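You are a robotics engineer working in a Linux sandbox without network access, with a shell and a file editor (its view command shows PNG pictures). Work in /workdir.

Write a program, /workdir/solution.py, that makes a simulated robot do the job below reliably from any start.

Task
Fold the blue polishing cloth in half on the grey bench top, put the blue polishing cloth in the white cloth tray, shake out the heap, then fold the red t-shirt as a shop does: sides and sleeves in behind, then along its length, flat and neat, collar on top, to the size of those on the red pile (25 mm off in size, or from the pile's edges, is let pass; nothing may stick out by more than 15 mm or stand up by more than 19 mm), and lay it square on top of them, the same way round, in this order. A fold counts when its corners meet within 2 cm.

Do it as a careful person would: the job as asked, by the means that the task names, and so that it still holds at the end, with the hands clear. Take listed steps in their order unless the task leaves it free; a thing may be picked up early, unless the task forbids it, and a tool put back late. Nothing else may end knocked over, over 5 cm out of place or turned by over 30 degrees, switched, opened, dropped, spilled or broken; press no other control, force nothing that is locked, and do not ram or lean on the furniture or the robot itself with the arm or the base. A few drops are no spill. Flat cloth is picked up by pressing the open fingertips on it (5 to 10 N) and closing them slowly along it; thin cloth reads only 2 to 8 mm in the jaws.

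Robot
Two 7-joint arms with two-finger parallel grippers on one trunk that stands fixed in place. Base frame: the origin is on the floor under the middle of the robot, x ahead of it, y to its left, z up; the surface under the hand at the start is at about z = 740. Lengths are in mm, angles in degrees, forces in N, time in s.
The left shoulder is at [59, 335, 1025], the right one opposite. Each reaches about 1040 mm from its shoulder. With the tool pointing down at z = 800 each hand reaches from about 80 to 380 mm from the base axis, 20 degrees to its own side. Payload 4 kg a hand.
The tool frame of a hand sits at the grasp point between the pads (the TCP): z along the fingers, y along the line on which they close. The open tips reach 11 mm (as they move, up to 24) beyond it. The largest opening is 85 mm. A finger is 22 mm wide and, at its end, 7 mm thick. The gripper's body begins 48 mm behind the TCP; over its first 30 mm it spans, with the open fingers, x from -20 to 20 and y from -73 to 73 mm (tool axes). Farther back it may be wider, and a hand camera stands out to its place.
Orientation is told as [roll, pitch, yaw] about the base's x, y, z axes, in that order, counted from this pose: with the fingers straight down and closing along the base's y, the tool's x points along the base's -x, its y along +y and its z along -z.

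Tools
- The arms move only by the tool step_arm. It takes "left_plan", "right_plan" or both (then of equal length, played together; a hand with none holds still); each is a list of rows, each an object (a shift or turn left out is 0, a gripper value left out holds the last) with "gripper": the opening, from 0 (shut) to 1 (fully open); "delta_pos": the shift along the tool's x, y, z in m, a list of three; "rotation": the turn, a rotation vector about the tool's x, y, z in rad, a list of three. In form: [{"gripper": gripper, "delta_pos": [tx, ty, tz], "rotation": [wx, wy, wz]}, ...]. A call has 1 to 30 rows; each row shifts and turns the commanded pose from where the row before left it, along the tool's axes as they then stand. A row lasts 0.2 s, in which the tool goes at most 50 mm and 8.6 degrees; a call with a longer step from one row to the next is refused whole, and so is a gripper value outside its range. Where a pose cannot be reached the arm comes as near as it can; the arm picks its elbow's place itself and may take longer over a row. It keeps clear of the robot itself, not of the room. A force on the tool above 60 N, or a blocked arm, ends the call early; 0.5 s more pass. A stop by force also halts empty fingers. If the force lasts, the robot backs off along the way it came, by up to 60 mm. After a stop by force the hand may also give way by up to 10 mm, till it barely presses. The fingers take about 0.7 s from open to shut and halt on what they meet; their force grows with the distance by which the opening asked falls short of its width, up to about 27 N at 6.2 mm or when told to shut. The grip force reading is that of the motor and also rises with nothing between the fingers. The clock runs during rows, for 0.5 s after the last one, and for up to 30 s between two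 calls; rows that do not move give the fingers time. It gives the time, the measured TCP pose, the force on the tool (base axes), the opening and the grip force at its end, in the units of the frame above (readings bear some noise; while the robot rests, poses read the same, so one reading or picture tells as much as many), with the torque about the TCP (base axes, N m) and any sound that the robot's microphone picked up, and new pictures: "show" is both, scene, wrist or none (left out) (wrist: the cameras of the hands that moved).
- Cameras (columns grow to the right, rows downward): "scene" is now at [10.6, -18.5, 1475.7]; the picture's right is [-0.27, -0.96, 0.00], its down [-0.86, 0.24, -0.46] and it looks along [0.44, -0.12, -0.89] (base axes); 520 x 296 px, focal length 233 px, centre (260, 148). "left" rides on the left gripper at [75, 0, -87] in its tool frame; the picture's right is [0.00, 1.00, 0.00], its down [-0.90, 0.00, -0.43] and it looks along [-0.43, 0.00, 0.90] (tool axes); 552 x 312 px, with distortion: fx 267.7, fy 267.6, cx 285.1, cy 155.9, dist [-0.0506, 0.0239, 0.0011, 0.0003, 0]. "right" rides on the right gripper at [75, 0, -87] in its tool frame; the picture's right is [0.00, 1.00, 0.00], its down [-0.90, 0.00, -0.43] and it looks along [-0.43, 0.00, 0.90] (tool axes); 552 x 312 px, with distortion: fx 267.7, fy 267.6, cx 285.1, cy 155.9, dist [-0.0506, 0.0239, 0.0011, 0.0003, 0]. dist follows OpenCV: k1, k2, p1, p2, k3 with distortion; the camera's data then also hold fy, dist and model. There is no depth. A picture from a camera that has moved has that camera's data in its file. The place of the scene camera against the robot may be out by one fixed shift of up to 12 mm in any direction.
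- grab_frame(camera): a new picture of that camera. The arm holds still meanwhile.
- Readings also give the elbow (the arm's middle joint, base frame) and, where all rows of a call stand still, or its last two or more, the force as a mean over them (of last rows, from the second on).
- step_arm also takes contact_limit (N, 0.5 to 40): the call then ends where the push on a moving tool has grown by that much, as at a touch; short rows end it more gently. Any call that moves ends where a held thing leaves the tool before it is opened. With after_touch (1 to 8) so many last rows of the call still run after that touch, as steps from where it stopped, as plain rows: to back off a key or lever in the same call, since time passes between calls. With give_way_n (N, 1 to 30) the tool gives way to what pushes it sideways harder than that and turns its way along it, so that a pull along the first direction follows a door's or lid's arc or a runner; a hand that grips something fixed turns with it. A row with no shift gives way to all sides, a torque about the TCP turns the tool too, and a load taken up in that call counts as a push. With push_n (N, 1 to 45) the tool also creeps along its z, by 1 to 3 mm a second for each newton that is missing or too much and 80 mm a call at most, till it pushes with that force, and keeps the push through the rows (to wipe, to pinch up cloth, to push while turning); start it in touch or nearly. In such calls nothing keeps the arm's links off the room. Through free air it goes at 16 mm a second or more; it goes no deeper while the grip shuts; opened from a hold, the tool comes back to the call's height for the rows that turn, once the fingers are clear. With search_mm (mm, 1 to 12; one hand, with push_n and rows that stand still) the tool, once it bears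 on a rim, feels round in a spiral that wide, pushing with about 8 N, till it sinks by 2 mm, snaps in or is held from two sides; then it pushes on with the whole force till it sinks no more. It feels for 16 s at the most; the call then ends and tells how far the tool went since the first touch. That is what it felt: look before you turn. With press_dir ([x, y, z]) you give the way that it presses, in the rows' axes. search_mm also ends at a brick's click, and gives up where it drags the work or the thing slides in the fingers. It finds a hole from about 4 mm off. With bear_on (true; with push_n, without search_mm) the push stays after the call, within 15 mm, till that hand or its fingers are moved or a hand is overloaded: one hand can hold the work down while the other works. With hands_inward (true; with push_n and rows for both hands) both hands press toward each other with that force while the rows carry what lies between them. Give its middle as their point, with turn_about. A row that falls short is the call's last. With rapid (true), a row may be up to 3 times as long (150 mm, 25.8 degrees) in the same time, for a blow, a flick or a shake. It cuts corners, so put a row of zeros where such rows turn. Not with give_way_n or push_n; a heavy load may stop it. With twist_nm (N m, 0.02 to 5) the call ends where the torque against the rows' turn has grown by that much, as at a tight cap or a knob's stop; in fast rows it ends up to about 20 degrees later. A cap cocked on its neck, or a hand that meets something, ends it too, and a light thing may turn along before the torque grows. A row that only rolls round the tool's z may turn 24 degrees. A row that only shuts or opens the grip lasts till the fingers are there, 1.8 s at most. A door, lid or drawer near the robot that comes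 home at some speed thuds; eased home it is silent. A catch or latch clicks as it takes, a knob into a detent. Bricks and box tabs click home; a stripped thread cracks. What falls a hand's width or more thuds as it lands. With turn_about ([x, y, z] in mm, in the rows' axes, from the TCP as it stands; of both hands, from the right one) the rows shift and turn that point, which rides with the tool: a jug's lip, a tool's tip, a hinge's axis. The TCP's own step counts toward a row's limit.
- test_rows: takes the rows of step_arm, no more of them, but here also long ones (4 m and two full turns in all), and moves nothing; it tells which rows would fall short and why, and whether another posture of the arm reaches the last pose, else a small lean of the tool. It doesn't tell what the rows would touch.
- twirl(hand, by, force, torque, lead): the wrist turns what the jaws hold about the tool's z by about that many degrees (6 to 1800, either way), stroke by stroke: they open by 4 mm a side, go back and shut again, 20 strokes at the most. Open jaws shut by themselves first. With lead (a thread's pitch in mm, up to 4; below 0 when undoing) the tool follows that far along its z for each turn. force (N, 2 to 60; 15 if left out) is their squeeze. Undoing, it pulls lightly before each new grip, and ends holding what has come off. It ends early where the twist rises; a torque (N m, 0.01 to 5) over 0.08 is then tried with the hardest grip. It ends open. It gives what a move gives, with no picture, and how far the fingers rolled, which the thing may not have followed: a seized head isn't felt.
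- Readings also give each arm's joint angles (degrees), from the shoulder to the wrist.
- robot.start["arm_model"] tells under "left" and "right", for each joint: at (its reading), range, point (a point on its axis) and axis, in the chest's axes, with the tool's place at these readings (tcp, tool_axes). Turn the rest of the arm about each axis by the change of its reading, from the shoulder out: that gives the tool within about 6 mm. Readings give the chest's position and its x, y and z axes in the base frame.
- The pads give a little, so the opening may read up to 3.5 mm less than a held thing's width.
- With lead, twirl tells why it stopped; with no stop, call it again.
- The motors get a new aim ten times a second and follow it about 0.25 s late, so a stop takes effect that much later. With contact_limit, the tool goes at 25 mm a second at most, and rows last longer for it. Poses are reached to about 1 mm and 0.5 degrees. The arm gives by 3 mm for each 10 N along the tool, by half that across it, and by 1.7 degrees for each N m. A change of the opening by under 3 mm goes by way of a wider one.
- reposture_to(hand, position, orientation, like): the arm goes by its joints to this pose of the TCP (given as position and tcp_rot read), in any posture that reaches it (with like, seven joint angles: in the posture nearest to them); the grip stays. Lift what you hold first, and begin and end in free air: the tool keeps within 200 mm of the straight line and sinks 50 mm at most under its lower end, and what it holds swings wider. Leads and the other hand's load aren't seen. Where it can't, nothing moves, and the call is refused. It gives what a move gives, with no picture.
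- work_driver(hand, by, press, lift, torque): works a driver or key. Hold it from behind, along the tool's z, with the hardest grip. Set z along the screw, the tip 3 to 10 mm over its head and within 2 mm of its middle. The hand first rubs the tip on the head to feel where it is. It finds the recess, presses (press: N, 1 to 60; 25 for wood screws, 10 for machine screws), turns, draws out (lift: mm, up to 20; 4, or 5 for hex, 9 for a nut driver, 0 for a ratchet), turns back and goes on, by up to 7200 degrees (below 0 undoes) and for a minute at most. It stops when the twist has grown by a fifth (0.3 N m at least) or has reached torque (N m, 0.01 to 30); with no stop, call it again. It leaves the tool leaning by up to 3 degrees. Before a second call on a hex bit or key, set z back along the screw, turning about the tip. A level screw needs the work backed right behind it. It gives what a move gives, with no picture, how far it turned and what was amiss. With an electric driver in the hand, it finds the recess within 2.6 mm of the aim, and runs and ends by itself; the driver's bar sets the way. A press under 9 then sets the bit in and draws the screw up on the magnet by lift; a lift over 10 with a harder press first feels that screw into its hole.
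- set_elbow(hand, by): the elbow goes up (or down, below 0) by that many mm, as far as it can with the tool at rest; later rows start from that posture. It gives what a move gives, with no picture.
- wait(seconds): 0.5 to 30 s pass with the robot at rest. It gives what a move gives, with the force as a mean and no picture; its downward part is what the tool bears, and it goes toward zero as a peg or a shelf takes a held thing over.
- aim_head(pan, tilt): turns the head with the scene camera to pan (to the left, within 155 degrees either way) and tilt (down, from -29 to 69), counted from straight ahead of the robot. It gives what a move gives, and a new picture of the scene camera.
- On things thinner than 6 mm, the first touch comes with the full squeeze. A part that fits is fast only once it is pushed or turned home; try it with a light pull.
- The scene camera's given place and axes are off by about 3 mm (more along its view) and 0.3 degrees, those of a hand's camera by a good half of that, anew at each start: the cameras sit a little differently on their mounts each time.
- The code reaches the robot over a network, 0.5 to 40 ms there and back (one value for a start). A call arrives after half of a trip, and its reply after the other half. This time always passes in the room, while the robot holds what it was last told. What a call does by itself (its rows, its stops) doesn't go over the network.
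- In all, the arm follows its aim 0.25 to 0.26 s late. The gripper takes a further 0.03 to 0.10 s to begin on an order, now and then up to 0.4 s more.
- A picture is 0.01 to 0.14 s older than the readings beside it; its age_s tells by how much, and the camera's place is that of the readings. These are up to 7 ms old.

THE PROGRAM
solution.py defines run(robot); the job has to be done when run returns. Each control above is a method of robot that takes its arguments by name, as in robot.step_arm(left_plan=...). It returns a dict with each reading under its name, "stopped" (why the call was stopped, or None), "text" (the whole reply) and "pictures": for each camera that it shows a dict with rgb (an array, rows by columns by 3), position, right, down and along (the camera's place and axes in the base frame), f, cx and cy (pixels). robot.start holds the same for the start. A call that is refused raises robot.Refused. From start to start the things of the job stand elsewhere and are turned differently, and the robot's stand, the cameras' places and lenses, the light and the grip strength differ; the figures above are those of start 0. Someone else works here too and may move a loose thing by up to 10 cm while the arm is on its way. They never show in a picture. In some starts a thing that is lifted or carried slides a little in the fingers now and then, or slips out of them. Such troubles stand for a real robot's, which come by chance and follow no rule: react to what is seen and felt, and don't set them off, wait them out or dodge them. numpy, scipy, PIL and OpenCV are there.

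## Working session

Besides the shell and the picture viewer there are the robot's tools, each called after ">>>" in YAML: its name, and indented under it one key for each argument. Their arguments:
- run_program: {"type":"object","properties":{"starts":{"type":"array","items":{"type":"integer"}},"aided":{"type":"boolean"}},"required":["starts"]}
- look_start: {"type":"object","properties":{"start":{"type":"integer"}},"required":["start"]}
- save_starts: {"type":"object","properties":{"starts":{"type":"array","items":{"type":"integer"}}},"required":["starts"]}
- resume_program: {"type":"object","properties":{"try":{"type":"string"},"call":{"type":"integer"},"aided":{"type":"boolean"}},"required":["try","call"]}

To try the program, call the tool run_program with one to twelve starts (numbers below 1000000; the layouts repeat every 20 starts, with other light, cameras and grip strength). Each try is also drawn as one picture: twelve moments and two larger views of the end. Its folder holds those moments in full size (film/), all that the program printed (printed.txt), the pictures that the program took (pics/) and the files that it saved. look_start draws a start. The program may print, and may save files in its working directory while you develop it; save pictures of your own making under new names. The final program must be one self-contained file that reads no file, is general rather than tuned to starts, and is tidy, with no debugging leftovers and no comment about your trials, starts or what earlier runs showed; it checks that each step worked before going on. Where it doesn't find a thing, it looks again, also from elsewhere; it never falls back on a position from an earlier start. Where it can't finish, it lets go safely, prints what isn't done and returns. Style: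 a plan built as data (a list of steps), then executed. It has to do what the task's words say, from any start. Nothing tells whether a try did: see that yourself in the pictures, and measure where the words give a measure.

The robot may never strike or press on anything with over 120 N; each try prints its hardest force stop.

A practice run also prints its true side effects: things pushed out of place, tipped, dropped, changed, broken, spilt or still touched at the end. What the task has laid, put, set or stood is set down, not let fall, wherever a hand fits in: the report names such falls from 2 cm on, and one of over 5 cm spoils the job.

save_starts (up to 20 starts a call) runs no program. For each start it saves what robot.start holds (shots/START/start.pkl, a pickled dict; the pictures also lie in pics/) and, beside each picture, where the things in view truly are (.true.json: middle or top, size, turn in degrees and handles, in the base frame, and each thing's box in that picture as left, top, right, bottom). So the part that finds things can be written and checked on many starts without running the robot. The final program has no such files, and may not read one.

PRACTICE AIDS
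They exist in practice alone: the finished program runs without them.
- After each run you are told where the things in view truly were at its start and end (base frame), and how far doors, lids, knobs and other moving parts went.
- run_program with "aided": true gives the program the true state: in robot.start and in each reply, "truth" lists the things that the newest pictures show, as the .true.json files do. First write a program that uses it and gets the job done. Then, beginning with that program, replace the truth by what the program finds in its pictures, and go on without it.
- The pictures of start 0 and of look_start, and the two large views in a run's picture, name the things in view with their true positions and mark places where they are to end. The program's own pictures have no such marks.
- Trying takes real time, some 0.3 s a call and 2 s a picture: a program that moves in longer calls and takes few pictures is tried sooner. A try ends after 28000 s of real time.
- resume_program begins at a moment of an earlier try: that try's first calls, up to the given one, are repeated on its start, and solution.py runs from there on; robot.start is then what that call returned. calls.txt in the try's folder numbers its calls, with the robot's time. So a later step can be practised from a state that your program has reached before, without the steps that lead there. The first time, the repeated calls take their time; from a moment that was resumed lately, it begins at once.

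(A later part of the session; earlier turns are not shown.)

```bash
cd /workdir && ls && wc -l src/*.py dev/*.py && cat src/g_shirt.py
```

```text
dev
pics
runs
shots
solution.py
src
src_009
src_012
src_015
start0
    92 src/a_head.py
   351 src/b_motion.py
   207 src/c_vision.py
   165 src/d_skills.py
   124 src/e_job.py
   188 src/f_cloth.py
   298 src/g_shirt.py
    18 src/h_plan.py
    44 dev/base0.py
    18 dev/bstat.py
    12 dev/bv.py
    16 dev/bv2.py
    16 dev/bv3.py
    80 dev/dbg.py
    21 dev/dv.py
    37 dev/e10.py
    35 dev/e11.py
    52 dev/e12.py
    42 dev/e2.py
    99 dev/e3.py
    78 dev/e4.py
    19 dev/e5.py
    39 dev/e6.py
    23 dev/e7.py
    31 dev/e8.py
    36 dev/e9.py
     4 dev/ed.py
   104 dev/fake.py
    10 dev/hv.py
    11 dev/k1.py
    24 dev/k2.py
   116 dev/lib.py
    15 dev/mont.py
    23 dev/pv.py
    16 dev/t1.py
     7 dev/t10.py
    11 dev/t11.py
    15 dev/t12.py
    12 dev/t2.py
    15 dev/t3.py
    15 dev/t4.py
    10 dev/t5.py
    18 dev/t6.py
     8 dev/t7.py
    14 dev/t8.py
    15 dev/t9.py
    21 dev/tv.py
     7 dev/va.py
    15 dev/views.py
    30 dev/vis.py
    13 dev/wv.py
  2690 total


SHIRT_LENGTH, SHIRT_WIDTH = 645.0, 450.0
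HANG, LAID = vec(520, 555, BENCH_Z + 650), vec(455, -175, BENCH_Z + 6)
TO_THE_RIGHT = range(-125, -64, 5)
PACKET_Z = PILE_Z + 17


class ShirtJob(ClothJob):
    """The t-shirt."""

    stacked = False

    def draw_out(self, shirt, tip):
        """Hangs the shirt from a tip and lays it out lengthwise. Returns where that tip ends."""
        p = at(shirt.inside(tip, 18))
        R = self.reaching("left", p)
        top, end = vec(880, 440, BENCH_Z + 830), vec(350, -270, BENCH_Z + 10)
        legs = [leg(left=tips_at(p + 200 * UP, R)),
                leg(left=self.holding("left", vec(600, (p[1] + 450) / 2, BENCH_Z + 620), 60)),
                leg(left=self.holding("left", vec(720, 420, top[2]), 80, 0)),
                leg(left=self.holding("left", top, 80)),
                leg(20, left=self.holding("left", at(mix(top, end, 0.18), BENCH_Z + 700), 70)),
                leg(left=self.holding("left", at(mix(top, end, 0.6), BENCH_Z + 330), 45)),
                leg(left=self.holding("left", end, 25))]
        self.pinch({"left": Grip(p, R, 50)}, legs)
        self.carry(*legs[:4])
        self.carry(*legs[4:])
        self.release({"left": flat(end - top)}, 50)
        return end

    def throw(self, shirt, tips):
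        """Hangs the shirt from two opposite tips, draws them apart, shakes it and lays it toward the robot."""
        top = vec(520, WORK_Y, BENCH_Z + 505)

        def laying(width):
            swing = [(590, 505), (660, 505), (715, 490), (745, 440), (745, 370)]
            return ([self.stretched(vec(x, WORK_Y, BENCH_Z + z), width * LEFT, 62, 150) for x, z in swing],
                    [self.stretched(vec(545, WORK_Y, BENCH_Z + 180), width * LEFT, 45),
                     self.stretched(vec(345, WORK_Y, BENCH_Z + 8), width * LEFT, 30)])

        grips, lift, _ = self.lifting(shirt, tips, 16, top, 62)
        apart = self.stretched(top, 400 * LEFT, 62, 5)
        self.pinch(grips, lift + [apart] + sum(laying(370), []))
        self.carry(*lift)
        self.go(apart, contact_limit=2.0)
        self.expect_held(HANDS)
        width = norm(self.tips("left") - self.tips("right")) / 2 - 3
        log("RESULT width", 2 * width)
        self.carry(*self.shaking(self.pose), rapid=True)
        self.carry({**self.stretched(top, width * LEFT, 62), "rows": 4})
        swing, lay = laying(width)
        self.carry(*swing, rapid=True)
        self.carry(*lay)
        self.release({h: 0.5 * SIDE[h] * LEFT - 0.5 * AHEAD for h in HANDS}, 44)

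    def unstack(self):
        """Takes the shirt off the pile again and sets it down on the bench."""
        p = at(self.pile.point(70, 60), PILE_Z + 14)
        R = self.reaching("right", p)
        legs = [leg(30, right=tips_at(p + 200 * UP, R)), leg(right=self.holding("right", p + vec(0, 60, 620), 65)),
                leg(right=self.holding("right", vec(600, 230, p[2] + 620), 65)),
                leg(right=self.holding("right", vec(520, -100, BENCH_Z + 25), 20))]
        self.pinch({"right": Grip(p, R, 70)}, legs)
        self.carry(*legs[:1])
        self.stacked = False
        self.carry(*legs[1:])
        self.release({"right": -LEFT}, 60)

    def shake_out(self):
        """Hangs and shakes the heap by its farthest tips until it lies face up with its neck and shoulders open."""
        if self.stacked:
            self.unstack()
        shirt = self.find_shirt()
        tip = shirt.farthest_from(shirt.centre)
        for _ in range(8):
            for enough in (740, 715, 690, 660, 0):
                check_time()
                end = self.draw_out(shirt, tip)
                shirt = self.find_shirt()
                tips = max(itertools.combinations(shirt.corners(1), 2), key=lambda pair: norm(pair[0] - pair[1]))
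                tip = shirt.farthest_from(end)
                log("RESULT span", norm(tips[0] - tips[1]))
                if norm(tips[0] - tips[1]) > enough:
                    break
            self.throw(shirt, tips)
            self.shirt = shirt = self.find_shirt()
            error, self.neck = find_neck(shirt, range(-70, 71, 5))
            up = self.face_up(self.neck)
            log("RESULT neck", error, heading(self.neck.way), "area", shirt.area / 1000, "up" if up else "down")
            if up and error < 4.3 and shirt.area > 160000 and 28 < abs(heading(self.neck.way)) < 52:
                return
            # Taken by its other sleeve, a shirt that lies face down comes to lie face up.
            tip = shirt.farthest_along(across(self.neck.way) if error < 5.2 and shirt.area > 150000 and not up else AHEAD)
        raise Failed("the t-shirt does not fall open")

    def shoulder_grip(self, h, points, closing):
        """A pinch that closes as nearly along that line as the arm allows and does not stretch the yoke."""
        p = points[h]

        def cost(angle):
            R = self.gripping(h, p, turn(UP, angle) @ closing)
            return abs(angle) / 2 + np.degrees(np.arccos(-0.9999 * R[2, 2])) + self.awkwardness(h, p, R)

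        R = self.gripping(h, p, turn(UP, min(range(-80, 91, 10), key=cost)) @ closing)
        return Grip(p, R, 44, 22 * (R[:, 1] @ flat(points[OTHER[h]] - p)) * R[:, 1])

    def spread(self):
        """Hangs the shirt by its shoulders, draws them apart and lays it across the bench, collar to the right."""
        neck, points = self.neck, {}
        for h in HANDS:
            seam = neck.point(-yoke_drop(V["shoulder"]), SIDE[h] * V["shoulder"])
            seen = self.shirt.edge[np.argmin(np.linalg.norm(self.shirt.edge - seam, axis=1))]
            points[h] = at(self.shirt.inside(seen, 14))
        grips = {h: self.shoulder_grip(h, points, turn(UP, 15 * SIDE[h]) @ neck.way) for h in HANDS}
        held = {h: g.p + g.slide for h, g in grips.items()}
        middle, half = (held["left"] + held["right"]) / 2, (held["left"] - held["right"]) / 2
        line = heading(LAID - HANG) + 90
        angle = wrap(heading(half) - 90) + 90 - line

        def both(centre, turned, tilt, wider, speed=48.0):
            poses = {}
            tips = {h: centre + SIDE[h] * (norm(half) + wider) * toward(line + angle * (1 - turned)) for h in HANDS}
            for h, p in tips.items():
                inward = max(np.interp(p[0], (330, 650), (75, 30)), -SIDE[h] * heading(p - self.chain[h].shoulder))
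                yaw = heading(grips[h].R[:, 1]) + 90 - angle * turned
                poses[h] = self.holding(h, p, max(tilt, self.leaning(h, tips)), -SIDE[h] * inward, yaw)
            return leg(speed, **poses)

        over, low = vec(490, 130, HANG[2]), HANG - V["low"] * UP
        halfway = mix(over, HANG, 0.5)

        def laying(wider):
            hang = [both(mix(over, HANG, 0.8), 1, 70, wider, 30), both(HANG, 1, 70, wider, 15)]
            return hang + [{**hang[-1], "rows": 3}], [
                both(low, 1, 65, wider, 25), both(mix(low, LAID, 0.2) + 40 * UP, 1, 55, wider, 25),
                both(mix(low, LAID, 0.6), 1, 25, wider, V["speed"]), both(LAID, 1, 0, wider - 8, V["speed"])]

        lift = [leg(30, **{h: tips_at(p + 60 * UP, grips[h].R) for h, p in held.items()})]
        lift += [both(mix(middle, over, s), 0.7 * s * s, 70 * s, 0) for s in (0.35, 0.6, 0.8, 1.0)]
        lift += [{**both(halfway, 0.9, 70, 0), "rows": rows} for rows in (1, 3)]
        apart = both(halfway, 0.9, 70, 40, 3)
        self.pinch(grips, lift + [apart] + sum(laying(20), []))
        self.carry(*lift)
        self.go(apart, contact_limit=2.0)
        self.expect_held(HANDS)
        wider = norm(self.tips("left") - self.tips("right")) / 2 - norm(half) - V["slack"]
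        log("RESULT wider", wider, 2 * (wider + norm(half)))
        for legs in laying(wider):
            self.carry(*legs)
        self.release({h: -0.7 * LEFT + 0.3 * SIDE[h] * AHEAD for h in HANDS}, 40)

    def face_up(self, neck):
        chest = Box(neck.point(-230, 0), neck.way, 260, 300)
        return ((self.view.light > 1.15) & self.shirt.mask & (chest.outside(GRID) < 0)).sum() * CELL ** 2 > 60

    def hem_corners(self, neck):
        return {side: at(self.shirt.farthest_along(side * across(neck.way) - neck.way)) for side in (1, -1)}

    def survey_shirt(self, reach=115.0):
        """Looks steeply down on the shirt where it has been spread. Returns by how much its yoke is out of shape."""
        self.shirt = self.find_shirt(self.look(left=self.view_pose("left", vec(510, 310, BENCH_Z), 580, -90, 10),
                                               right=self.view_pose("right", vec(480, -35, BENCH_Z), 580, 90, 14)))
        error, self.neck = find_neck(self.shirt, TO_THE_RIGHT, reach)
        return error

    def lay_flat(self):
        """Spreads the shirt by its shoulders till it lies smooth and face up."""
        for turns in range(3):
            check_time()
            self.spread()
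            error, neck = self.survey_shirt(150), self.neck
            hem = neck.local(np.array(list(self.hem_corners(neck).values())))
            (length, skew), width, up = hem.mean(0), norm(hem[0] - hem[1]), self.face_up(neck)
            log("RESULT flat", error, heading(neck.way), "up" if up else "down", "hem", length, skew, width, "area", self.shirt.area / 1000)
            if error > 6.3 or self.shirt.area < 240000 or not up:
                break
            if error < 3.6 and width > 438 - 15 * turns and abs(length + SHIRT_LENGTH) < 35 and abs(skew) < 75:
                return
        raise Failed("the t-shirt does not come to lie flat")

    def fold_side(self, side, shoulder, hem):
        """Lifts the fold line of one side, so that the side and its sleeve hang, and lays the body back over them."""
        line = flat(hem - shoulder)
        ends = {h: self.shirt.crossing((shoulder + hem) / 2, SIDE[h] * line) for h in HANDS}
        out = -side * across(line)
        points = {"left": ends["left"] - 17 * line, "right": ends["right"] + 18 * line}
        grips = {h: Grip(p, self.gripping(h, p, out), {"left": 58, "right": 44}[h]) for h, p in points.items()}
        drag, pull = 14, 22

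        def both(height, lean, speed, rows=1, pull=0.0, drag=0.0):
            places = {h: p + height * (UP - out) + 5 * UP + drag * out + SIDE[h] * pull * line for h, p in points.items()}
            return leg(speed, rows, **{h: tips_at(p, self.rolled(h, p, grips[h].R, -out, lean)) for h, p in places.items()})

        hang = 200
        legs = [both(30, 0, 15, 1, pull / 2), both(hang + 35, 0, 30, 1, pull), both(hang + 30, 0, 5, 3, pull), both(hang - 40, 5, 18, 1, pull),
                both(12, 25, 24, 1, pull, drag), both(0, 30, 6, 1, 2, drag)]
        self.pinch(grips, legs)
        log("RESULT fold", side, "held", self.opening("left"), self.opening("right"))
        self.carry(*legs[:3])
        self.carry(*legs[3:])
        self.release({h: out + 0.2 * SIDE[h] * line for h in HANDS}, 24)
        self.survey_shirt()

    def sides(self, depths):
        """The shirt's far and near edges at these distances below the collar, and the way toward the collar."""
        way = self.shirt.box(self.neck.way).way
        return [np.array([self.shirt.crossing(self.neck.centre - d * way, s * across(way)) for d in depths])
                for s in (1, -1)] + [way]

    def fold_far_side(self):
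        hem, (top, bottom) = self.hem_corners(self.neck), (self.pile.width + vec(*V["strip"])) / 2
        self.fold_side(1, self.neck.point(-yoke_drop(top), top), mix(hem[-1], hem[1], 0.5 + bottom / SHIRT_WIDTH))

    def fold_near_side(self):
        far, _, way = self.sides((90, 590))
        self.fold_side(-1, *(far - np.outer(self.pile.width + vec(*V["strip"]) + 3, across(way))))
        far, near, way = self.sides((70, 200, 360, 500, 610))
        log("RESULT strip", V["strip"], (far - self.neck.centre) @ across(way), (far - near) @ across(way), "top", TRUTH.get("red t-shirt", {}).get("top_z"))

    def stack(self):
        """Lifts the strip at its cross fold, so that the hem's half hangs behind, and lays it on the pile."""
        self.find_pile()
        pile, strip = self.pile, self.shirt.box(-LEFT)
        neck = self.neck
        hem = self.hem_corners(neck)
        line = flat(across(neck.way) + flat(hem[1] - hem[-1]))
        w = V["w"]
        ridge = w / 2 - 6
        length = pile.length + 20
        middle = sum(self.shirt.crossing(neck.centre - length * strip.way, side * line) for side in (1, -1)) / 2
        points = {h: middle + V["half"] * SIDE[h] * line for h in HANDS}
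        middle, half = (points["left"] + points["right"]) / 2, norm(points["left"] - points["right"]) / 2
        end = pile.point(ridge - 6 - pile.length / 2, 0) + 14 * UP
        needed = self.reaching("left", end + half * across(pile.way), heading(pile.way) - 90)
        tilts = {"left": max(30, np.degrees(np.arccos(-0.9999 * needed[2, 2]))), "right": 28}
        grips = {h: Grip(p, self.reaching(h, p, heading(-SIDE[h] * line), tilts[h]), w) for h, p in points.items()}
        angle = wrap(heading(across(pile.way)) - heading(line))
        hang = length - ridge

        def both(centre, half, turned, lean, speed=35.0, rows=1):
            yaw, poses = turn(UP, angle * turned), {}
            for h in HANDS:
                p, R = centre + SIDE[h] * half * (yaw @ line), yaw @ grips[h].R
                axes = self.giving(h, p, R, -across(yaw @ line), lean)
                poses[h] = tips_at(p + 12 * ((axes - R)[:, 2] @ yaw @ line) * (yaw @ line), axes)
            return leg(speed, rows, **poses)

        top = middle + vec(0, -120, hang + 25)
        start = end + hang * pile.way + hang * UP
        over = start + 25 * UP

        def laying(half):
            return ([both(top + (over - top) * s + 25 * (1 - s) * UP, half, t, 50 * s) for s, t in ((0.25, 0.6), (0.5, 0.9), (0.75, 1), (1, 1))],
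                    [both(over, half, 1, 50, 5, 4)] +
                    [both(start + (end - start) * s, half, 1, 50 + (30 - 50) * s, 20) for s in (0.05, 0.25, 0.5, 0.75, 1)])

        taut = half + 3
        lift = [both(middle + 60 * UP, half + 2, 0, 0, 15), both(top, taut, 0.15, 0, 30)]
        carry, lay = laying(taut)
        self.pinch(grips, lift + carry + lay, None, 9)
        held = self.opening("left"), self.opening("right")
        self.carry(*lift)
        log("RESULT mid", w, inset, V["taut"], "held", *held, self.opening("left"), self.opening("right"), "apart", 2 * taut)
        self.carry(*carry)
        self.snap("scene")
        self.carry(*lay)
        self.stacked = True
        self.release({h: 0.3 * SIDE[h] * across(pile.way) - pile.way for h in HANDS}, 28)

    def pat(self, places):
        """Presses the folds of the shirt on the pile flat with the open fingertips."""
        pile = self.pile
        rounds = []
        for along, left in places:
            p = pile.point(along, left)
            R = self.reaching("right", p, heading(pile.way))
            rounds.append([leg(speed, right=tips_at(p + height * UP, R, 60)) for speed, height in ((45, 65), (25, 22), (5, 3))])
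        first = leg(right=tips_at(pile.point(*places[0]) + 150 * UP, rounds[0][0]["poses"]["right"][1], 60), left=self.watching("left"))
        self.begin([first] + sum(rounds, []))
        for above, near, down in rounds:
            self.move(above, near)
            self.go(down, contact_limit=3.0)
            z = self.tips("right")[2]
            self.move(above)
            self.snap("right")
            log("RESULT pat", z, TRUTH.get("red t-shirt", {}).get("top_z"))

    def check_stacked(self):
        packet, printed = self.see_pile(PACKET_Z)
        off, box = self.pile.extents(packet.edge) - self.pile_extents, packet.box(self.pile.way)
        local = self.pile.local(packet.edge)
        widths = [np.ptp(local[np.abs(local[:, 0] - d) < 15, 1]) for d in (-140, -50, 30, 100)]
        log("RESULT packet off", off.T.ravel(), "size", off[1] - off[0], "widths", vec(*widths), "top", TRUTH.get("red t-shirt", {}).get("top_z"))
        side_view(self)
        if (max(np.abs(off).max(), np.abs(off[1] - off[0]).max()) > 25 or len(printed) < 300
                or np.abs(box.local(packet.edge)[:, 1]).max() > box.width / 2 + 15):
            raise Failed("the t-shirt does not lie neat and square on the pile")
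```

```bash
cd /workdir && cat dev/e12.py dev/dbg.py src/h_plan.py dev/dry.sh
```

```text
_v = start_no() % 12
V = dict(shoulder=[175, 190][_v // 2 % 2], slack=[4, 9][_v // 6 % 2], low=[100, 150][_v % 2], speed=35,
         half=[46, 54, 62][_v % 3], w=[80, 64][_v // 3 % 2], strip=[(-12, -14), (-4, -6)][_v // 6])

def side_view(j):
    R = aim(heading(j.pile.way) - 90, 50, 180)
    try:
        j.begin([leg(left=(at(j.pile.point(0, 400), 900) - R @ CAMERA_PLACE, R, WIDE))], j.HALVES[:1])
        j.move(leg(left=(at(j.pile.point(0, 330), 828) - R @ CAMERA_PLACE, R, WIDE)))
    except Failed: return
    picture = j.snap("left")[0]
    a, z = np.meshgrid(np.arange(-200, 200, 400 / 350), np.arange(865, 770, -.5))
    P = j.pile.centre * (1, 1, 0) + a[..., None] * j.pile.way + z[..., None] * UP
    im = np.clip(picture.warp(picture.colour, picture.project(P)) * 120, 0, 255).astype(np.uint8)[..., ::-1].copy()
    im[10::20, ::6] = (0, 255, 0)
    cv2.imwrite(f"side{_N[0]}.jpg", im, [1, 97])
    j.move(leg(left=j.shifted("left", vec(0, 80, 150))))

class Late(Exception): pass
LIMIT = 3000
def check_time():
    if time.time() - _T0 > LIMIT: raise Late()

def check(j):
    try: j.check_stacked()
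    except Failed: log("RESULT not neat")
def pats(j):
    e = 12 - j.pile.length / 2
    j.pat([(e, 85), (e, 0), (e, -85), (-70, -85), (-70, 85), (30, 85), (30, 0), (30, -85)])
PLAN[7] = Step("", [ShirtJob.stack, check, pats, check], 3)

def run(robot):
    j = ShirtJob(robot)
    i = fails = k = 0
    log("RESULT", *V.values())
    while i < len(PLAN) and fails < 8:
        try:
            for action in PLAN[i].actions:
                log("STEP", action.__name__, _N[0])
                action(j)
            i += 1
        except Late:
            return
        except Failed as e:
            log("RESULT FAILED", action.__name__, e)
            j.let_go()
            fails += 1
            i -= PLAN[i].back

def fake_released(F, names, L, R):
    pass


# ================================================================ development aids
import os, re, time, pickle, traceback
np.set_printoptions(precision=0, suppress=True, linewidth=200)
_T0 = time.time()
TRUTH = {}
_N = [0]
def log(*a):
    with open("log.txt", "a") as f: print(*[round(x, 1) if isinstance(x, float) else x for x in a], file=f)
def start_no():
    m = re.search(r"start(\d+)", os.getcwd())
    return int(m.group(1)) if m else 0
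def _s(x): return str(np.round(np.array(x)).astype(int).tolist()).replace(" ", "")
def _note(r):
    for t in r.get("truth") or []:
        key = t["name"]
        if "top" in t or key == "folded red t-shirt" and t["centre"][2] < 768: continue
        old, TRUTH[key] = TRUTH.get(key), t
        k = "own_corners" if "own_corners" in t else "centre"
        if old is None or np.abs(np.array(old[k]) - t[k]).max() > 2.5:
            C = np.array(t[k])
            if "blue" in key: log("   T blue gap", _s(C[0] - C[3]), _s(C[1] - C[2]), "c", _s(t["centre"]), "top", t["top_z"])
            elif key == "red t-shirt": log("   T shirt", _s(C), "neck", _s(t["neck"]), "top", t["top_z"], "open", t["lies_open"])
            elif any(w in key for w in ("tray", "shirt")): log("   T", key, _s(C), t.get("yaw"), t.get("size"))
_call = Arms.call
def _logged(self, name, **kw):
    who = [f.name for f in traceback.extract_stack()[:-1] if f.name not in ("go", "move", "run", "<module>", "<lambda>", "look") and f.name[0] != "_"][-2:]
    try:
        r = _call(self, name, **kw)
    except Exception as e:
        log("REFUSED", name, who, e)
        raise
    _N[0] += 1
    if name != "grab_frame":
        hands = [h for h in HANDS if h + "_plan" in kw or kw.get("hand") == h]
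        n = max([len(kw.get(h + "_plan", [])) for h in HANDS])
        extra = [l for l in r["text"].split("\n") if not l.startswith(("left_", "right_", "t:", "chest", "head", "pictures", "stops so far")) and "allow a turn" not in l]
        log(f"[{_N[0]} {time.time()-_T0:.0f}s t={r.get('t')}] {'/'.join(who)} {name if name != 'step_arm' else n}",
            *[f"| {h[0]} {_s(r[h+'_position'])} F{[round(v,1) for v in self.force(h).tolist()]} o{r[h+'_opening']} j{_s(r[h+'_joint angles'])}".replace(", ", ",") for h in hands],
            *["\n    ! " + l.replace("hand out of reach, approached as far as the arm can", "short").replace("(1 is at the shoulder)", "") for l in extra])
    _note(r)
    return r
Arms.call = _logged
_init = Arms.__init__
def _init2(self, robot):
    if "arm_model" not in robot.start:
        robot.start["arm_model"] = pickle.load(open("/workdir/shots/0/start.pkl", "rb"))["arm_model"]
    _note(robot.start)
    _init(self, robot)
Arms.__init__ = _init2
_begin0 = Arms.begin
def _begin(self, *a, **k):
    c = _begin0(self, *a, **k)
    if c > 45: log("   plan cost", round(c, 1))
    return c
Arms.begin = _begin
_search0 = Bench.search
def _search(self, what, finder, pictures=None):
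    def _finder(pictures):
        z = {"pile": PILE_Z}.get(what, 744)
        name = f"v{_N[0]:03d}_{what.split()[-1].split('-')[-1]}"
        cv2.imwrite(name + ".jpg", np.clip(TopView(pictures, z).colour * 140, 0, 255).astype(np.uint8)[::-1, ::-1, ::-1], [cv2.IMWRITE_JPEG_QUALITY, 97])
        found = finder(pictures)
        b = found if isinstance(found, Box) else None if found is None else (found[0] if isinstance(found, tuple) else found).box()
        log("   see", name, *([_s(b.centre), round(heading(b.way), 1), round(b.length), round(b.width)] if b else ["NOTHING"]))
        return found
    return _search0(self, what, _finder, pictures)
Bench.search = _search

_choose0 = Arms.choose
def _choose(self, legs, halves=Arms.HALVES):
    cost, ways = _choose0(self, legs, halves)
    if cost > 45:
        a, b = ways["left"][3], ways["right"][3]
        g = (np.linalg.norm(a[:, :, None] - b[:, None], axis=-1) - Chain.RADII[:, None] - Chain.RADII).min((1, 2))
        sh = [((x - vec(SHELF_X, SHELF_LEFT, SHELF_Z)) * vec(1, -1, 1)).min(-1) + Chain.RADII for x in (a, b)]
        log("   plan cost parts", ways["left"][0], ways["right"][0], "gap", g.min(), g.argmin(), len(g), "shelf", *[(round(s.max()), s.max(1).argmax().item()) for s in sh])
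    return cost, ways
Arms.choose = _choose


# ---------------------------------------------------------------- the plan

Step = namedtuple("Step", "task actions back", defaults=(0,))

# Each step ends by looking at what it has done. After a failure the work goes back by that many steps.
PLAN = [
    Step("find the cloth, the tray and the pile", [ShirtJob.find_things]),
    Step("fold the blue cloth in half", [ShirtJob.fold_cloth]),
    Step("put the blue cloth in the tray", [ShirtJob.fetch_tray, ShirtJob.stow_cloth, ShirtJob.check_stowed], 1),
    Step("slide the tray aside to make room", [ShirtJob.park_tray]),
    Step("shake out the heap", [ShirtJob.shake_out]),
    Step("lay the t-shirt flat", [ShirtJob.lay_flat], 1),
    Step("fold its sides and sleeves in behind", [ShirtJob.fold_far_side, ShirtJob.fold_near_side], 2),
    Step("fold it along its length and lay it on the pile", [ShirtJob.stack, ShirtJob.check_stacked], 3),
    Step("slide the tray back to its place", [ShirtJob.unpark_tray, ShirtJob.return_tray, ShirtJob.check_stowed]),
]
#!/bin/bash
# usage: dry.sh exp starts...
cd /workdir; e=$1; shift
cat src/*.py dev/dbg.py dev/$e.py > solution.py
printf '%s\n' "$@" | OMP_NUM_THREADS=1 xargs -P2 -I{} sh -c 'python dev/fake.py {} 2>&1 | tail -8'
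for n in "$@"; do echo "== $n: $(grep '^\[' /tmp/fake_start$n/log.txt | tail -1 | cut -c1-22) repost $(grep -c reposture /tmp/fake_start$n/log.txt)"; grep -v '! FAST 1[3-6]' /tmp/fake_start$n/log.txt | grep -B1 -E '! |FAILED|plan cost|NOTHING' | grep -v '^--' | sed 's/ F\[[^]]*\]//g; s/ o[0-9.]* / /g; s/ [0-9]*s t=[0-9.]*//' | cut -c1-170 | head -${LINES_MAX:-14}; done
```

```bash
cd /workdir && cat src/a_head.py src/b_motion.py
```

```text
import itertools
from collections import namedtuple

import cv2
import numpy as np
from scipy import ndimage, optimize
from scipy.spatial import cKDTree
from scipy.spatial.transform import Rotation as Rot

HANDS = ("left", "right")
SIDE = {"left": 1.0, "right": -1.0}
OTHER = {"left": "right", "right": "left"}
AHEAD, LEFT, UP = np.eye(3)
FINGERS_DOWN = np.diag([-1.0, 1.0, -1.0])
WIDE = 85.0

# The fixed furniture, in mm in the base frame.
BENCH_Z = 740.0
BENCH_NEAR, BENCH_FAR, BENCH_RIGHT, BENCH_LEFT = 208.0, 988.0, -830.0, 500.0
SHELF_X, SHELF_LEFT, SHELF_Z = 775.0, 230.0, 1305.0


class Failed(Exception):
    """A step did not work."""


# ---------------------------------------------------------------- geometry

def vec(*v):
    return np.array(v, float)


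def norm(v):
    return float(np.linalg.norm(v))


def unit(v):
    return np.asarray(v, float) / max(norm(v), 1e-9)


def at(p, z=BENCH_Z):
    return vec(p[0], p[1], z)


def flat(v):
    return unit(at(v, 0.0))


def across(v):
    """The level direction a quarter turn to the left of v."""
    return vec(-v[1], v[0], 0.0)


def heading(v):
    return float(np.degrees(np.arctan2(v[1], v[0])))


def toward(angle):
    return vec(np.cos(np.radians(angle)), np.sin(np.radians(angle)), 0.0)


def wrap(angle, period=360.0):
    return (angle + period / 2) % period - period / 2


def turn(axis, angle):
    return Rot.from_rotvec(unit(axis) * np.radians(angle)).as_matrix()


def mix(a, b, s):
    return a + (b - a) * s


def blend(R0, R1, s):
    return R0 @ Rot.from_rotvec(Rot.from_matrix(R0.T @ R1).as_rotvec() * s).as_matrix()


def aim(azimuth=0.0, tilt=0.0, spin=0.0):
    """Tool axes with the fingers leaning by tilt toward azimuth and closing across that way."""
    return Rot.from_euler("ZYZ", [azimuth, -tilt, 180 + spin], degrees=True).as_matrix() @ FINGERS_DOWN


def tip_reach(opening):
    """How far the fingertips stand beyond the TCP at this opening."""
    return 24.2 - 57.15 * (1 - np.sqrt(1 - ((opening / 2 - 6) / 57.15) ** 2))


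def tips_at(p, R, opening=0.0):
    """The pose that has the fingertips centred over p and their lowest edge at its height."""
    tcp = p - tip_reach(opening) * R[:, 2] + 7 * at(R[:, 0], 0) * np.clip(5 * R[2, 0], -1, 1)
    tcp[2] += 13 * abs(R[2, 0]) + (opening / 2 + 7) * abs(R[2, 1])
    return tcp, R, opening


# ---------------------------------------------------------------- arms

class Chain:
    """Kinematics of one arm."""

    UPPER, FORE, TOOL = 421.0, 314.5, 309.5
    RADII = np.array([55] * 6 + [48] * 4 + [50] * 4 + [42, 16, 32, 36], float)

    def __init__(self, start, hand):
        model = start["arm_model"][hand]
        chest = vec(*start["chest position"])
        self.side = SIDE[hand]
        self.q0 = np.radians(model["at"])
        self.low, self.high = np.radians(model["range"]).T
        self.points = np.array(model["point"]) + chest
        self.axes = np.array([unit(a) for a in model["axis"]])
        self.skew = np.array([np.cross(np.eye(3), a) for a in self.axes])
        self.tcp = np.array(model["tcp"]) + chest
        self.R = Rot.from_matrix(np.array(model["tool_axes"]).T).as_matrix()
        self.shoulder = at(self.points[0], self.points[1][2])

    def forward(self, q):
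        d = (q - self.q0)[:, None, None]
        turns = np.eye(3) + np.sin(d) * self.skew + (1 - np.cos(d)) * (self.skew @ self.skew)
        R, t = np.eye(3), np.zeros(3)
        points, axes = np.empty((7, 3)), np.empty((7, 3))
        for i in range(7):
            points[i], axes[i] = R @ self.points[i] + t, R @ self.axes[i]
            R = R @ turns[i]
            t = points[i] - R @ self.points[i]
        return R @ self.tcp + t, R @ self.R, points, axes

    def follow(self, q, p, R, rounds=5):
        """The joints after the least motion from q to the pose, and by how many mm it is missed."""
        for i in range(rounds + 1):
            p1, R1, points, axes = self.forward(q)
            D = R @ R1.T
            e = np.r_[(p - p1) / 300, (D[2, 1] - D[1, 2]) / 2, (D[0, 2] - D[2, 0]) / 2, (D[1, 0] - D[0, 1]) / 2]
            if norm(e) < 2e-3 or i == rounds:
                return q, 300 * norm(e)
            a, r = axes.T, (p1 - points).T / 300
            J = np.vstack([a[[1, 2, 0]] * r[[2, 0, 1]] - a[[2, 0, 1]] * r[[1, 2, 0]], a])
            for _ in range(2):
                wanted = q + J.T @ np.linalg.solve(J @ J.T + 1e-3 * np.eye(6), e)
                stuck = (wanted < q) & (q <= self.low) | (wanted > q) & (q >= self.high)
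                if not stuck.any():
                    break
                J[:, stuck] = 0
            q = np.clip(q + (wanted - q) / max(1, 2 * norm(wanted - q)), self.low, self.high)

    def elbow(self, span, swivel=0.0):
        """The upper arm for a wrist that is span from the shoulder, swung outward by swivel from on top."""
        d, axis = norm(span), unit(span)
        along = np.clip((d * d + self.UPPER ** 2 - self.FORE ** 2) / (2 * d), -self.UPPER, self.UPPER)
        out = np.cross(axis, unit(across(span + 0.6 * max(0, span[2]) * AHEAD)))
        out = unit(out if swivel == 0 else turn(axis, -self.side * swivel) @ out)
        return along * axis + np.sqrt(self.UPPER ** 2 - along ** 2) * out

    def postures(self, p, R):
        """Joint angles that reach the pose, for several places of the elbow."""
        span = p - self.TOOL * R[:, 2] - self.shoulder
        if not 240 < norm(span) < self.UPPER + self.FORE - 2:
            return []
        found = []
        for swivel in (-25, 1, 20, 40, 60, 80, 100):
            upper = self.elbow(span, swivel)
            z, fore = unit(upper), unit(span - upper)
            y = unit(np.cross(z, fore))
            a = Rot.from_matrix(np.c_[np.cross(y, z), y, z]).as_euler("ZYZ")
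            wrist = np.c_[np.cross(y, fore), y, fore].T @ R @ np.diag([-1.0, -1.0, 1.0])
            b = Rot.from_matrix(wrist).as_euler("ZYZ")
            for c in (b, b * (1, -1, 1) + (np.pi, 0, np.pi)):
                s = self.side
                q = wrap(vec(-s * a[0], a[1], s * a[2], np.arccos(z @ fore), s * c[0], c[1], s * c[2]), 2 * np.pi)
                q, miss = self.follow(q, p, R, 12)
                if miss < 2:
                    found.append(q)
        return found

    def spheres(self, q):
        """Centres of spheres (sized as in RADII) that cover the arm, the gripper and its camera."""
        p, R, points, _ = self.forward(q)
        elbow, wrist = points[3], p - self.TOOL * R[:, 2]
        tool = np.array([[0, 0, -309], [0, 0, -245], [0, 0, -185], [0, 0, -125], [0, 0, -65], [0, 0, -5],
                         [75, 0, -100], [55, 0, -170]], float)
        return np.vstack([np.linspace(self.shoulder, elbow, 6), np.linspace(elbow, wrist, 6)[1:-1], p + tool @ R.T])

    def strain(self, qs, balls):
        """How near a run of postures comes to the joints' ends, the furniture and the trunk."""
        room = np.degrees(np.minimum(qs - self.low, self.high - qs)).min(0)
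        cost = (np.maximum(0, 1 - room / vec(20, 10, 20, 5, 20, 8, 20)) ** 2).sum() * 30
        body = np.delete(balls, 15, 1)
        radii = np.delete(self.RADII, 15)
        cost += max(0, BENCH_Z + 45 - (body[:, :12, 2] - radii[:12]).min())
        cost += max(0, BENCH_Z + 15 - (body[:, 15:, 2] - radii[15:]).min())
        cost += max(0, (body[..., 0] + radii).max() - BENCH_FAR)
        into_shelf = ((balls - vec(SHELF_X, SHELF_LEFT, SHELF_Z)) * vec(1, -1, 1)).min(-1) + self.RADII
        cost += 2 * max(0, into_shelf.max() + 15)
        cost += max(0, 110 - (np.hypot(body[:, 2:, 0], body[:, 2:, 1]) - radii[2:]).min())
        return cost + np.abs(np.diff(qs, axis=0)).max(1).sum() * 0.6


def leg(speed=48.0, rows=1, **poses):
    """A straight piece of a path: per hand (position, axes, opening); speed is in mm a row."""
    return {"speed": speed, "rows": rows, "poses": poses}


def between(a, b, s):
    return a[0] + (b[0] - a[0]) * s, blend(a[1], b[1], s), a[2] + (b[2] - a[2]) * s


def degrees_apart(R0, R1):
    return np.degrees(np.arccos(np.clip((np.trace(R0.T @ R1) - 1) / 2, -1, 1)))


def clearance(a, b):
    """The least gap between the spheres of two arms."""
    return (np.linalg.norm(a[..., None, :] - b[..., None, :, :], axis=-1) - Chain.RADII[:, None] - Chain.RADII).min()


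class Arms:
    """Moves both hands along paths of absolute poses. A gripper works as well turned by half a turn
    about its fingers; self.half says for each hand which way round it is used at present."""

    HALVES = (np.eye(3), np.diag([-1.0, -1.0, 1.0]))
    JOINT_STEP = np.radians(9.5)

    def __init__(self, robot):
        self.robot = robot
        self.last = robot.start
        self.chain = {h: Chain(robot.start, h) for h in HANDS}
        self.half = {h: np.eye(3) for h in HANDS}
        self.pose = {}
        for h in HANDS:
            self.adopt(h)

    def opening(self, h):
        return self.last[h + "_opening"]

    def force(self, h):
        return vec(*self.last.get(h + "_mean force", self.last[h + "_wrist_force"]))

    def joints(self, h):
        return np.radians(self.last[h + "_joint angles"])

    def position(self, h):
        return vec(*self.last[h + "_position"])

    def axes(self, h):
        return Rot.from_euler("xyz", self.last[h + "_tcp_rot"], degrees=True).as_matrix() @ FINGERS_DOWN

    def tips(self, h):
        p, R, opening = self.pose[h]
        return p - tips_at(vec(0, 0, 0), R, opening)[0]

    def holds(self, h):
        return self.pose[h][2] == 0 and self.opening(h) > 0.8

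    def adopt(self, h, opening=None):
        """Takes the measured pose as the commanded one, as the robot does after a stop."""
        if opening is None:
            shut = self.opening(h) < 12 or self.last[h + "_finger_force"] > 15
            opening = 0.0 if shut else min(WIDE, self.opening(h))
        self.pose[h] = (self.position(h), self.axes(h) @ self.half[h], opening)

    def shifted(self, h, by=0.0, opening=None):
        p, R, w = self.pose[h]
        return p + by, R, w if opening is None else opening

    def awkwardness(self, h, p, R, point=(0, 0, 24)):
        """0 if an arm easily brings that point of its tool to p with these axes, else more."""
        chain = self.chain[h]
        wrist = p - R @ (vec(*point) + Chain.TOOL * UP)
        span = wrist - chain.shoulder
        d, bend = norm(span), np.degrees(np.arccos(0.999 * unit(span - chain.elbow(span)) @ R[:, 2]))
        room = min(norm(wrist[:2]), norm((wrist - self.chain[OTHER[h]].shoulder)[:2]))
        return max(0, 0.7 * (d - 690), 5 * (d - 712), 5 * (275 - d), 3 * (bend - 102), 5 * (205 - room),
                   (170 - wrist[0]) * np.clip(-SIDE[h] * wrist[1] / 100, 0, 2))

    def reaching(self, h, p, azimuth=None, tilt=0.0, point=(0, 0, 24)):
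        """Tool axes that lean along azimuth, as nearly by tilt as lets that point of the tool reach p."""
        azimuth = heading(p - self.chain[h].shoulder) if azimuth is None else azimuth

        def cost(t):
            return abs(t - tilt) + self.awkwardness(h, p, aim(azimuth, t), point)

        return aim(azimuth, tilt if cost(tilt) == 0 else min(tilt + np.arange(-70, 71, 1.5), key=cost))

    def nearest(self, h, p, R):
        """The tool axes nearest to R with which the fingertips reach p."""
        def bent(v):
            return R @ Rot.from_rotvec(np.radians([v[0], v[1], 0])).as_matrix()

        if self.awkwardness(h, p, R) == 0:
            return R
        return bent(optimize.minimize(lambda v: norm(v) + self.awkwardness(h, p, bent(v)), (0, 0), method="Nelder-Mead",
                                      tol=0.5, options={"initial_simplex": [(0, 0), (15, 0), (0, 15)]}).x)

    def call(self, name, **arguments):
        reply = getattr(self.robot, name)(**arguments)
        if "left_position" in reply:
            self.last = reply
        return reply

    @staticmethod
    def pieces(start, legs, most_turn=8.4):
        """For each leg: its first poses, its last poses and the number of rows that it needs."""
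        for piece in legs:
            end = {**start, **piece["poses"]}
            need = max(max(norm(end[h][0] - start[h][0]) / piece["speed"],
                           degrees_apart(start[h][1], end[h][1]) / most_turn) for h in HANDS)
            yield start, end, max(piece["rows"], int(np.ceil(need - 1e-6)))
            start = end

    def rows(self, legs, rapid=False):
        """The poses row by row, slowed where a joint would have to turn too fast."""
        q = {h: self.joints(h) for h in HANDS}
        rows = []
        for start, end, n in self.pieces(dict(self.pose), legs, 25.0 if rapid else 8.4):
            grid = np.linspace(0, 1, 2 * n + 1)
            time = np.full(2 * n, 0.5)
            for h in HANDS:
                if start[h] is not end[h] and not rapid:
                    for i, s in enumerate(grid):
                        p, R, _ = between(start[h], end[h], s)
                        before, q[h] = q[h], self.chain[h].follow(q[h], p, R @ self.half[h])[0]
                        if i:
                            time[i - 1] = max(time[i - 1], min(4, np.abs(q[h] - before).max() / self.JOINT_STEP))
            clock = np.r_[0, np.cumsum(time)]
            for t in np.linspace(0, clock[-1], int(np.ceil(clock[-1] - 1e-6)) + 1)[1:]:
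                rows.append({h: between(start[h], end[h], np.interp(t, clock, grid)) for h in HANDS})
        return rows

    def go(self, *legs, **options):
        """Runs the legs. Returns the reason if the robot stopped on the way."""
        hands = [h for h in HANDS if any(h in piece["poses"] for piece in legs)]
        rows = self.rows(legs, options.get("rapid", False))
        while rows:
            plans = {h + "_plan": [] for h in hands}
            for row in rows[:30]:
                for h in hands:
                    (p0, R0, _), (p1, R1, opening) = self.pose[h], row[h]
                    R0, R1 = R0 @ self.half[h], R1 @ self.half[h]
                    plans[h + "_plan"].append({"gripper": float(np.clip(opening / WIDE, 0, 1)),
                                               "delta_pos": (R0.T @ (p1 - p0) / 1000).tolist(),
                                               "rotation": Rot.from_matrix(R0.T @ R1).as_rotvec().tolist()})
                    self.pose[h] = row[h]
            stopped = self.call("step_arm", **plans, **options)["stopped"]
            for h in HANDS:
                if stopped:
                    self.adopt(h)
                elif norm(self.position(h) - self.pose[h][0]) > 4 + 1.5 * norm(self.force(h)):
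                    self.adopt(h, self.pose[h][2])
            if stopped:
                return stopped
            rows = rows[30:] and self.rows([leg(49.0, **rows[30])]) + rows[31:]
        return None

    def move(self, *legs, **options):
        """Runs legs on which nothing should stop the robot."""
        stopped = self.go(*legs, **options)
        if stopped:
            raise Failed(f"the robot stopped ({stopped})")

    def options(self, h, legs, halves):
        """Ways for one arm to run the legs, as (cost, half turn, posture to begin in, spheres)."""
        chain, now = self.chain[h], self.joints(h)
        first = {**self.pose, **legs[0]["poses"]}
        coarse = [{**piece, "speed": max(70.0, piece["speed"]), "rows": 1} for piece in legs[1:]]
        rest, rapid = [], [False] * 12
        for piece, (a, b, n) in zip(coarse, self.pieces(first, coarse, 14.0)):
            rest += [between(a[h], b[h], s) for s in np.linspace(0, 1, n + 1)[1:]]
            rapid += [piece["speed"] > 70] * n

        def trace(q, poses, half):
            qs, worst = [q], 0.0
            for p, R, _ in poses:
                if worst < 40:
                    q, miss = chain.follow(q, p, R @ half)
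                    worst = max(worst, miss)
                qs.append(q)
            return qs, worst

        def option(half, q):
            if q is None:
                here = (self.pose[h][0], self.pose[h][1] @ self.half[h] @ half, 0.0)
                qs, miss = trace(now, [between(here, first[h], s) for s in np.linspace(0, 1, 13)[1:]] + rest, half)
            else:
                qs, miss = trace(q, rest, half)
                qs = list(np.linspace(now, q, 13))[:-1] + qs
            balls = np.array([chain.spheres(x) for x in qs[1:]])
            haste = np.degrees(np.abs(np.diff(qs, axis=0))[rapid].max(initial=0))
            cost = chain.strain(np.array(qs), balls) + 5 * max(0, miss - 2) + 2 * max(0, haste - 11)
            cost += 2 * qs[12][2] ** 2 + (0 if q is None else 4)
            return cost, half, q, balls

        if h not in legs[0]["poses"]:
            return [option(self.half[h], None)]
        found = [option(half, q) for half in halves for q in [None] + chain.postures(first[h][0], first[h][1] @ half)]
        return sorted(found, key=lambda way: way[0])[:12]

    def choose(self, legs, halves=HALVES):
        """The cost of the best pair of ways for both arms, and that pair."""
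        best = None
        for pair in itertools.product(*(self.options(h, legs, halves) for h in HANDS)):
            cost = pair[0][0] + pair[1][0] + 30 * max(0, 1 - clearance(pair[0][3], pair[1][3]) / 50) ** 2
            if best is None or cost < best[0]:
                best = cost, dict(zip(HANDS, pair))
        return best

    def begin(self, legs, halves=HALVES):
        """Runs the first leg, through free air, into postures from which all the others can follow."""
        cost, ways = self.choose(legs, halves)
        first = legs[0]["poses"]
        for h in first:
            p, R, opening = self.pose[h]
            self.pose[h], self.half[h] = (p, R @ self.half[h] @ ways[h][1], opening), ways[h][1]
        direct = {h: first[h] for h in first if ways[h][2] is None}
        if len(direct) == len(first):
            self.go(leg(**direct))
        else:
            order = sorted(first, key=lambda h: -min(clearance(ways[h][3][:12], ways[OTHER[h]][3][0]),
                                                     clearance(ways[h][3][11], ways[OTHER[h]][3][:12])))
            for h in order + order[:1]:
                if self.arrived({h: first[h]}, 10):
                    continue
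                if h in direct:
                    self.go(leg(**direct))
                else:
                    self.reposture(h, first[h], ways[h][2])
        if len(direct) < len(first) or not self.arrived(first, 4):
            self.go(legs[0])
        if not self.arrived(first, 15):
            raise Failed("a hand cannot get to its place")
        return cost

    def arrived(self, poses, within):
        return all(norm(self.position(h) - p) < within and degrees_apart(self.axes(h) @ self.half[h], R) < within / 2
                   for h, (p, R, _) in poses.items())

    def reposture(self, h, pose, q):
        angles = Rot.from_matrix(pose[1] @ self.half[h] @ FINGERS_DOWN).as_euler("xyz", degrees=True)
        try:
            self.call("reposture_to", hand=h, position=pose[0].tolist(), orientation=angles.tolist(),
                      like=np.degrees(q).tolist())
        except self.robot.Refused:
            return False
        self.adopt(h, self.pose[h][2])
        return True
```

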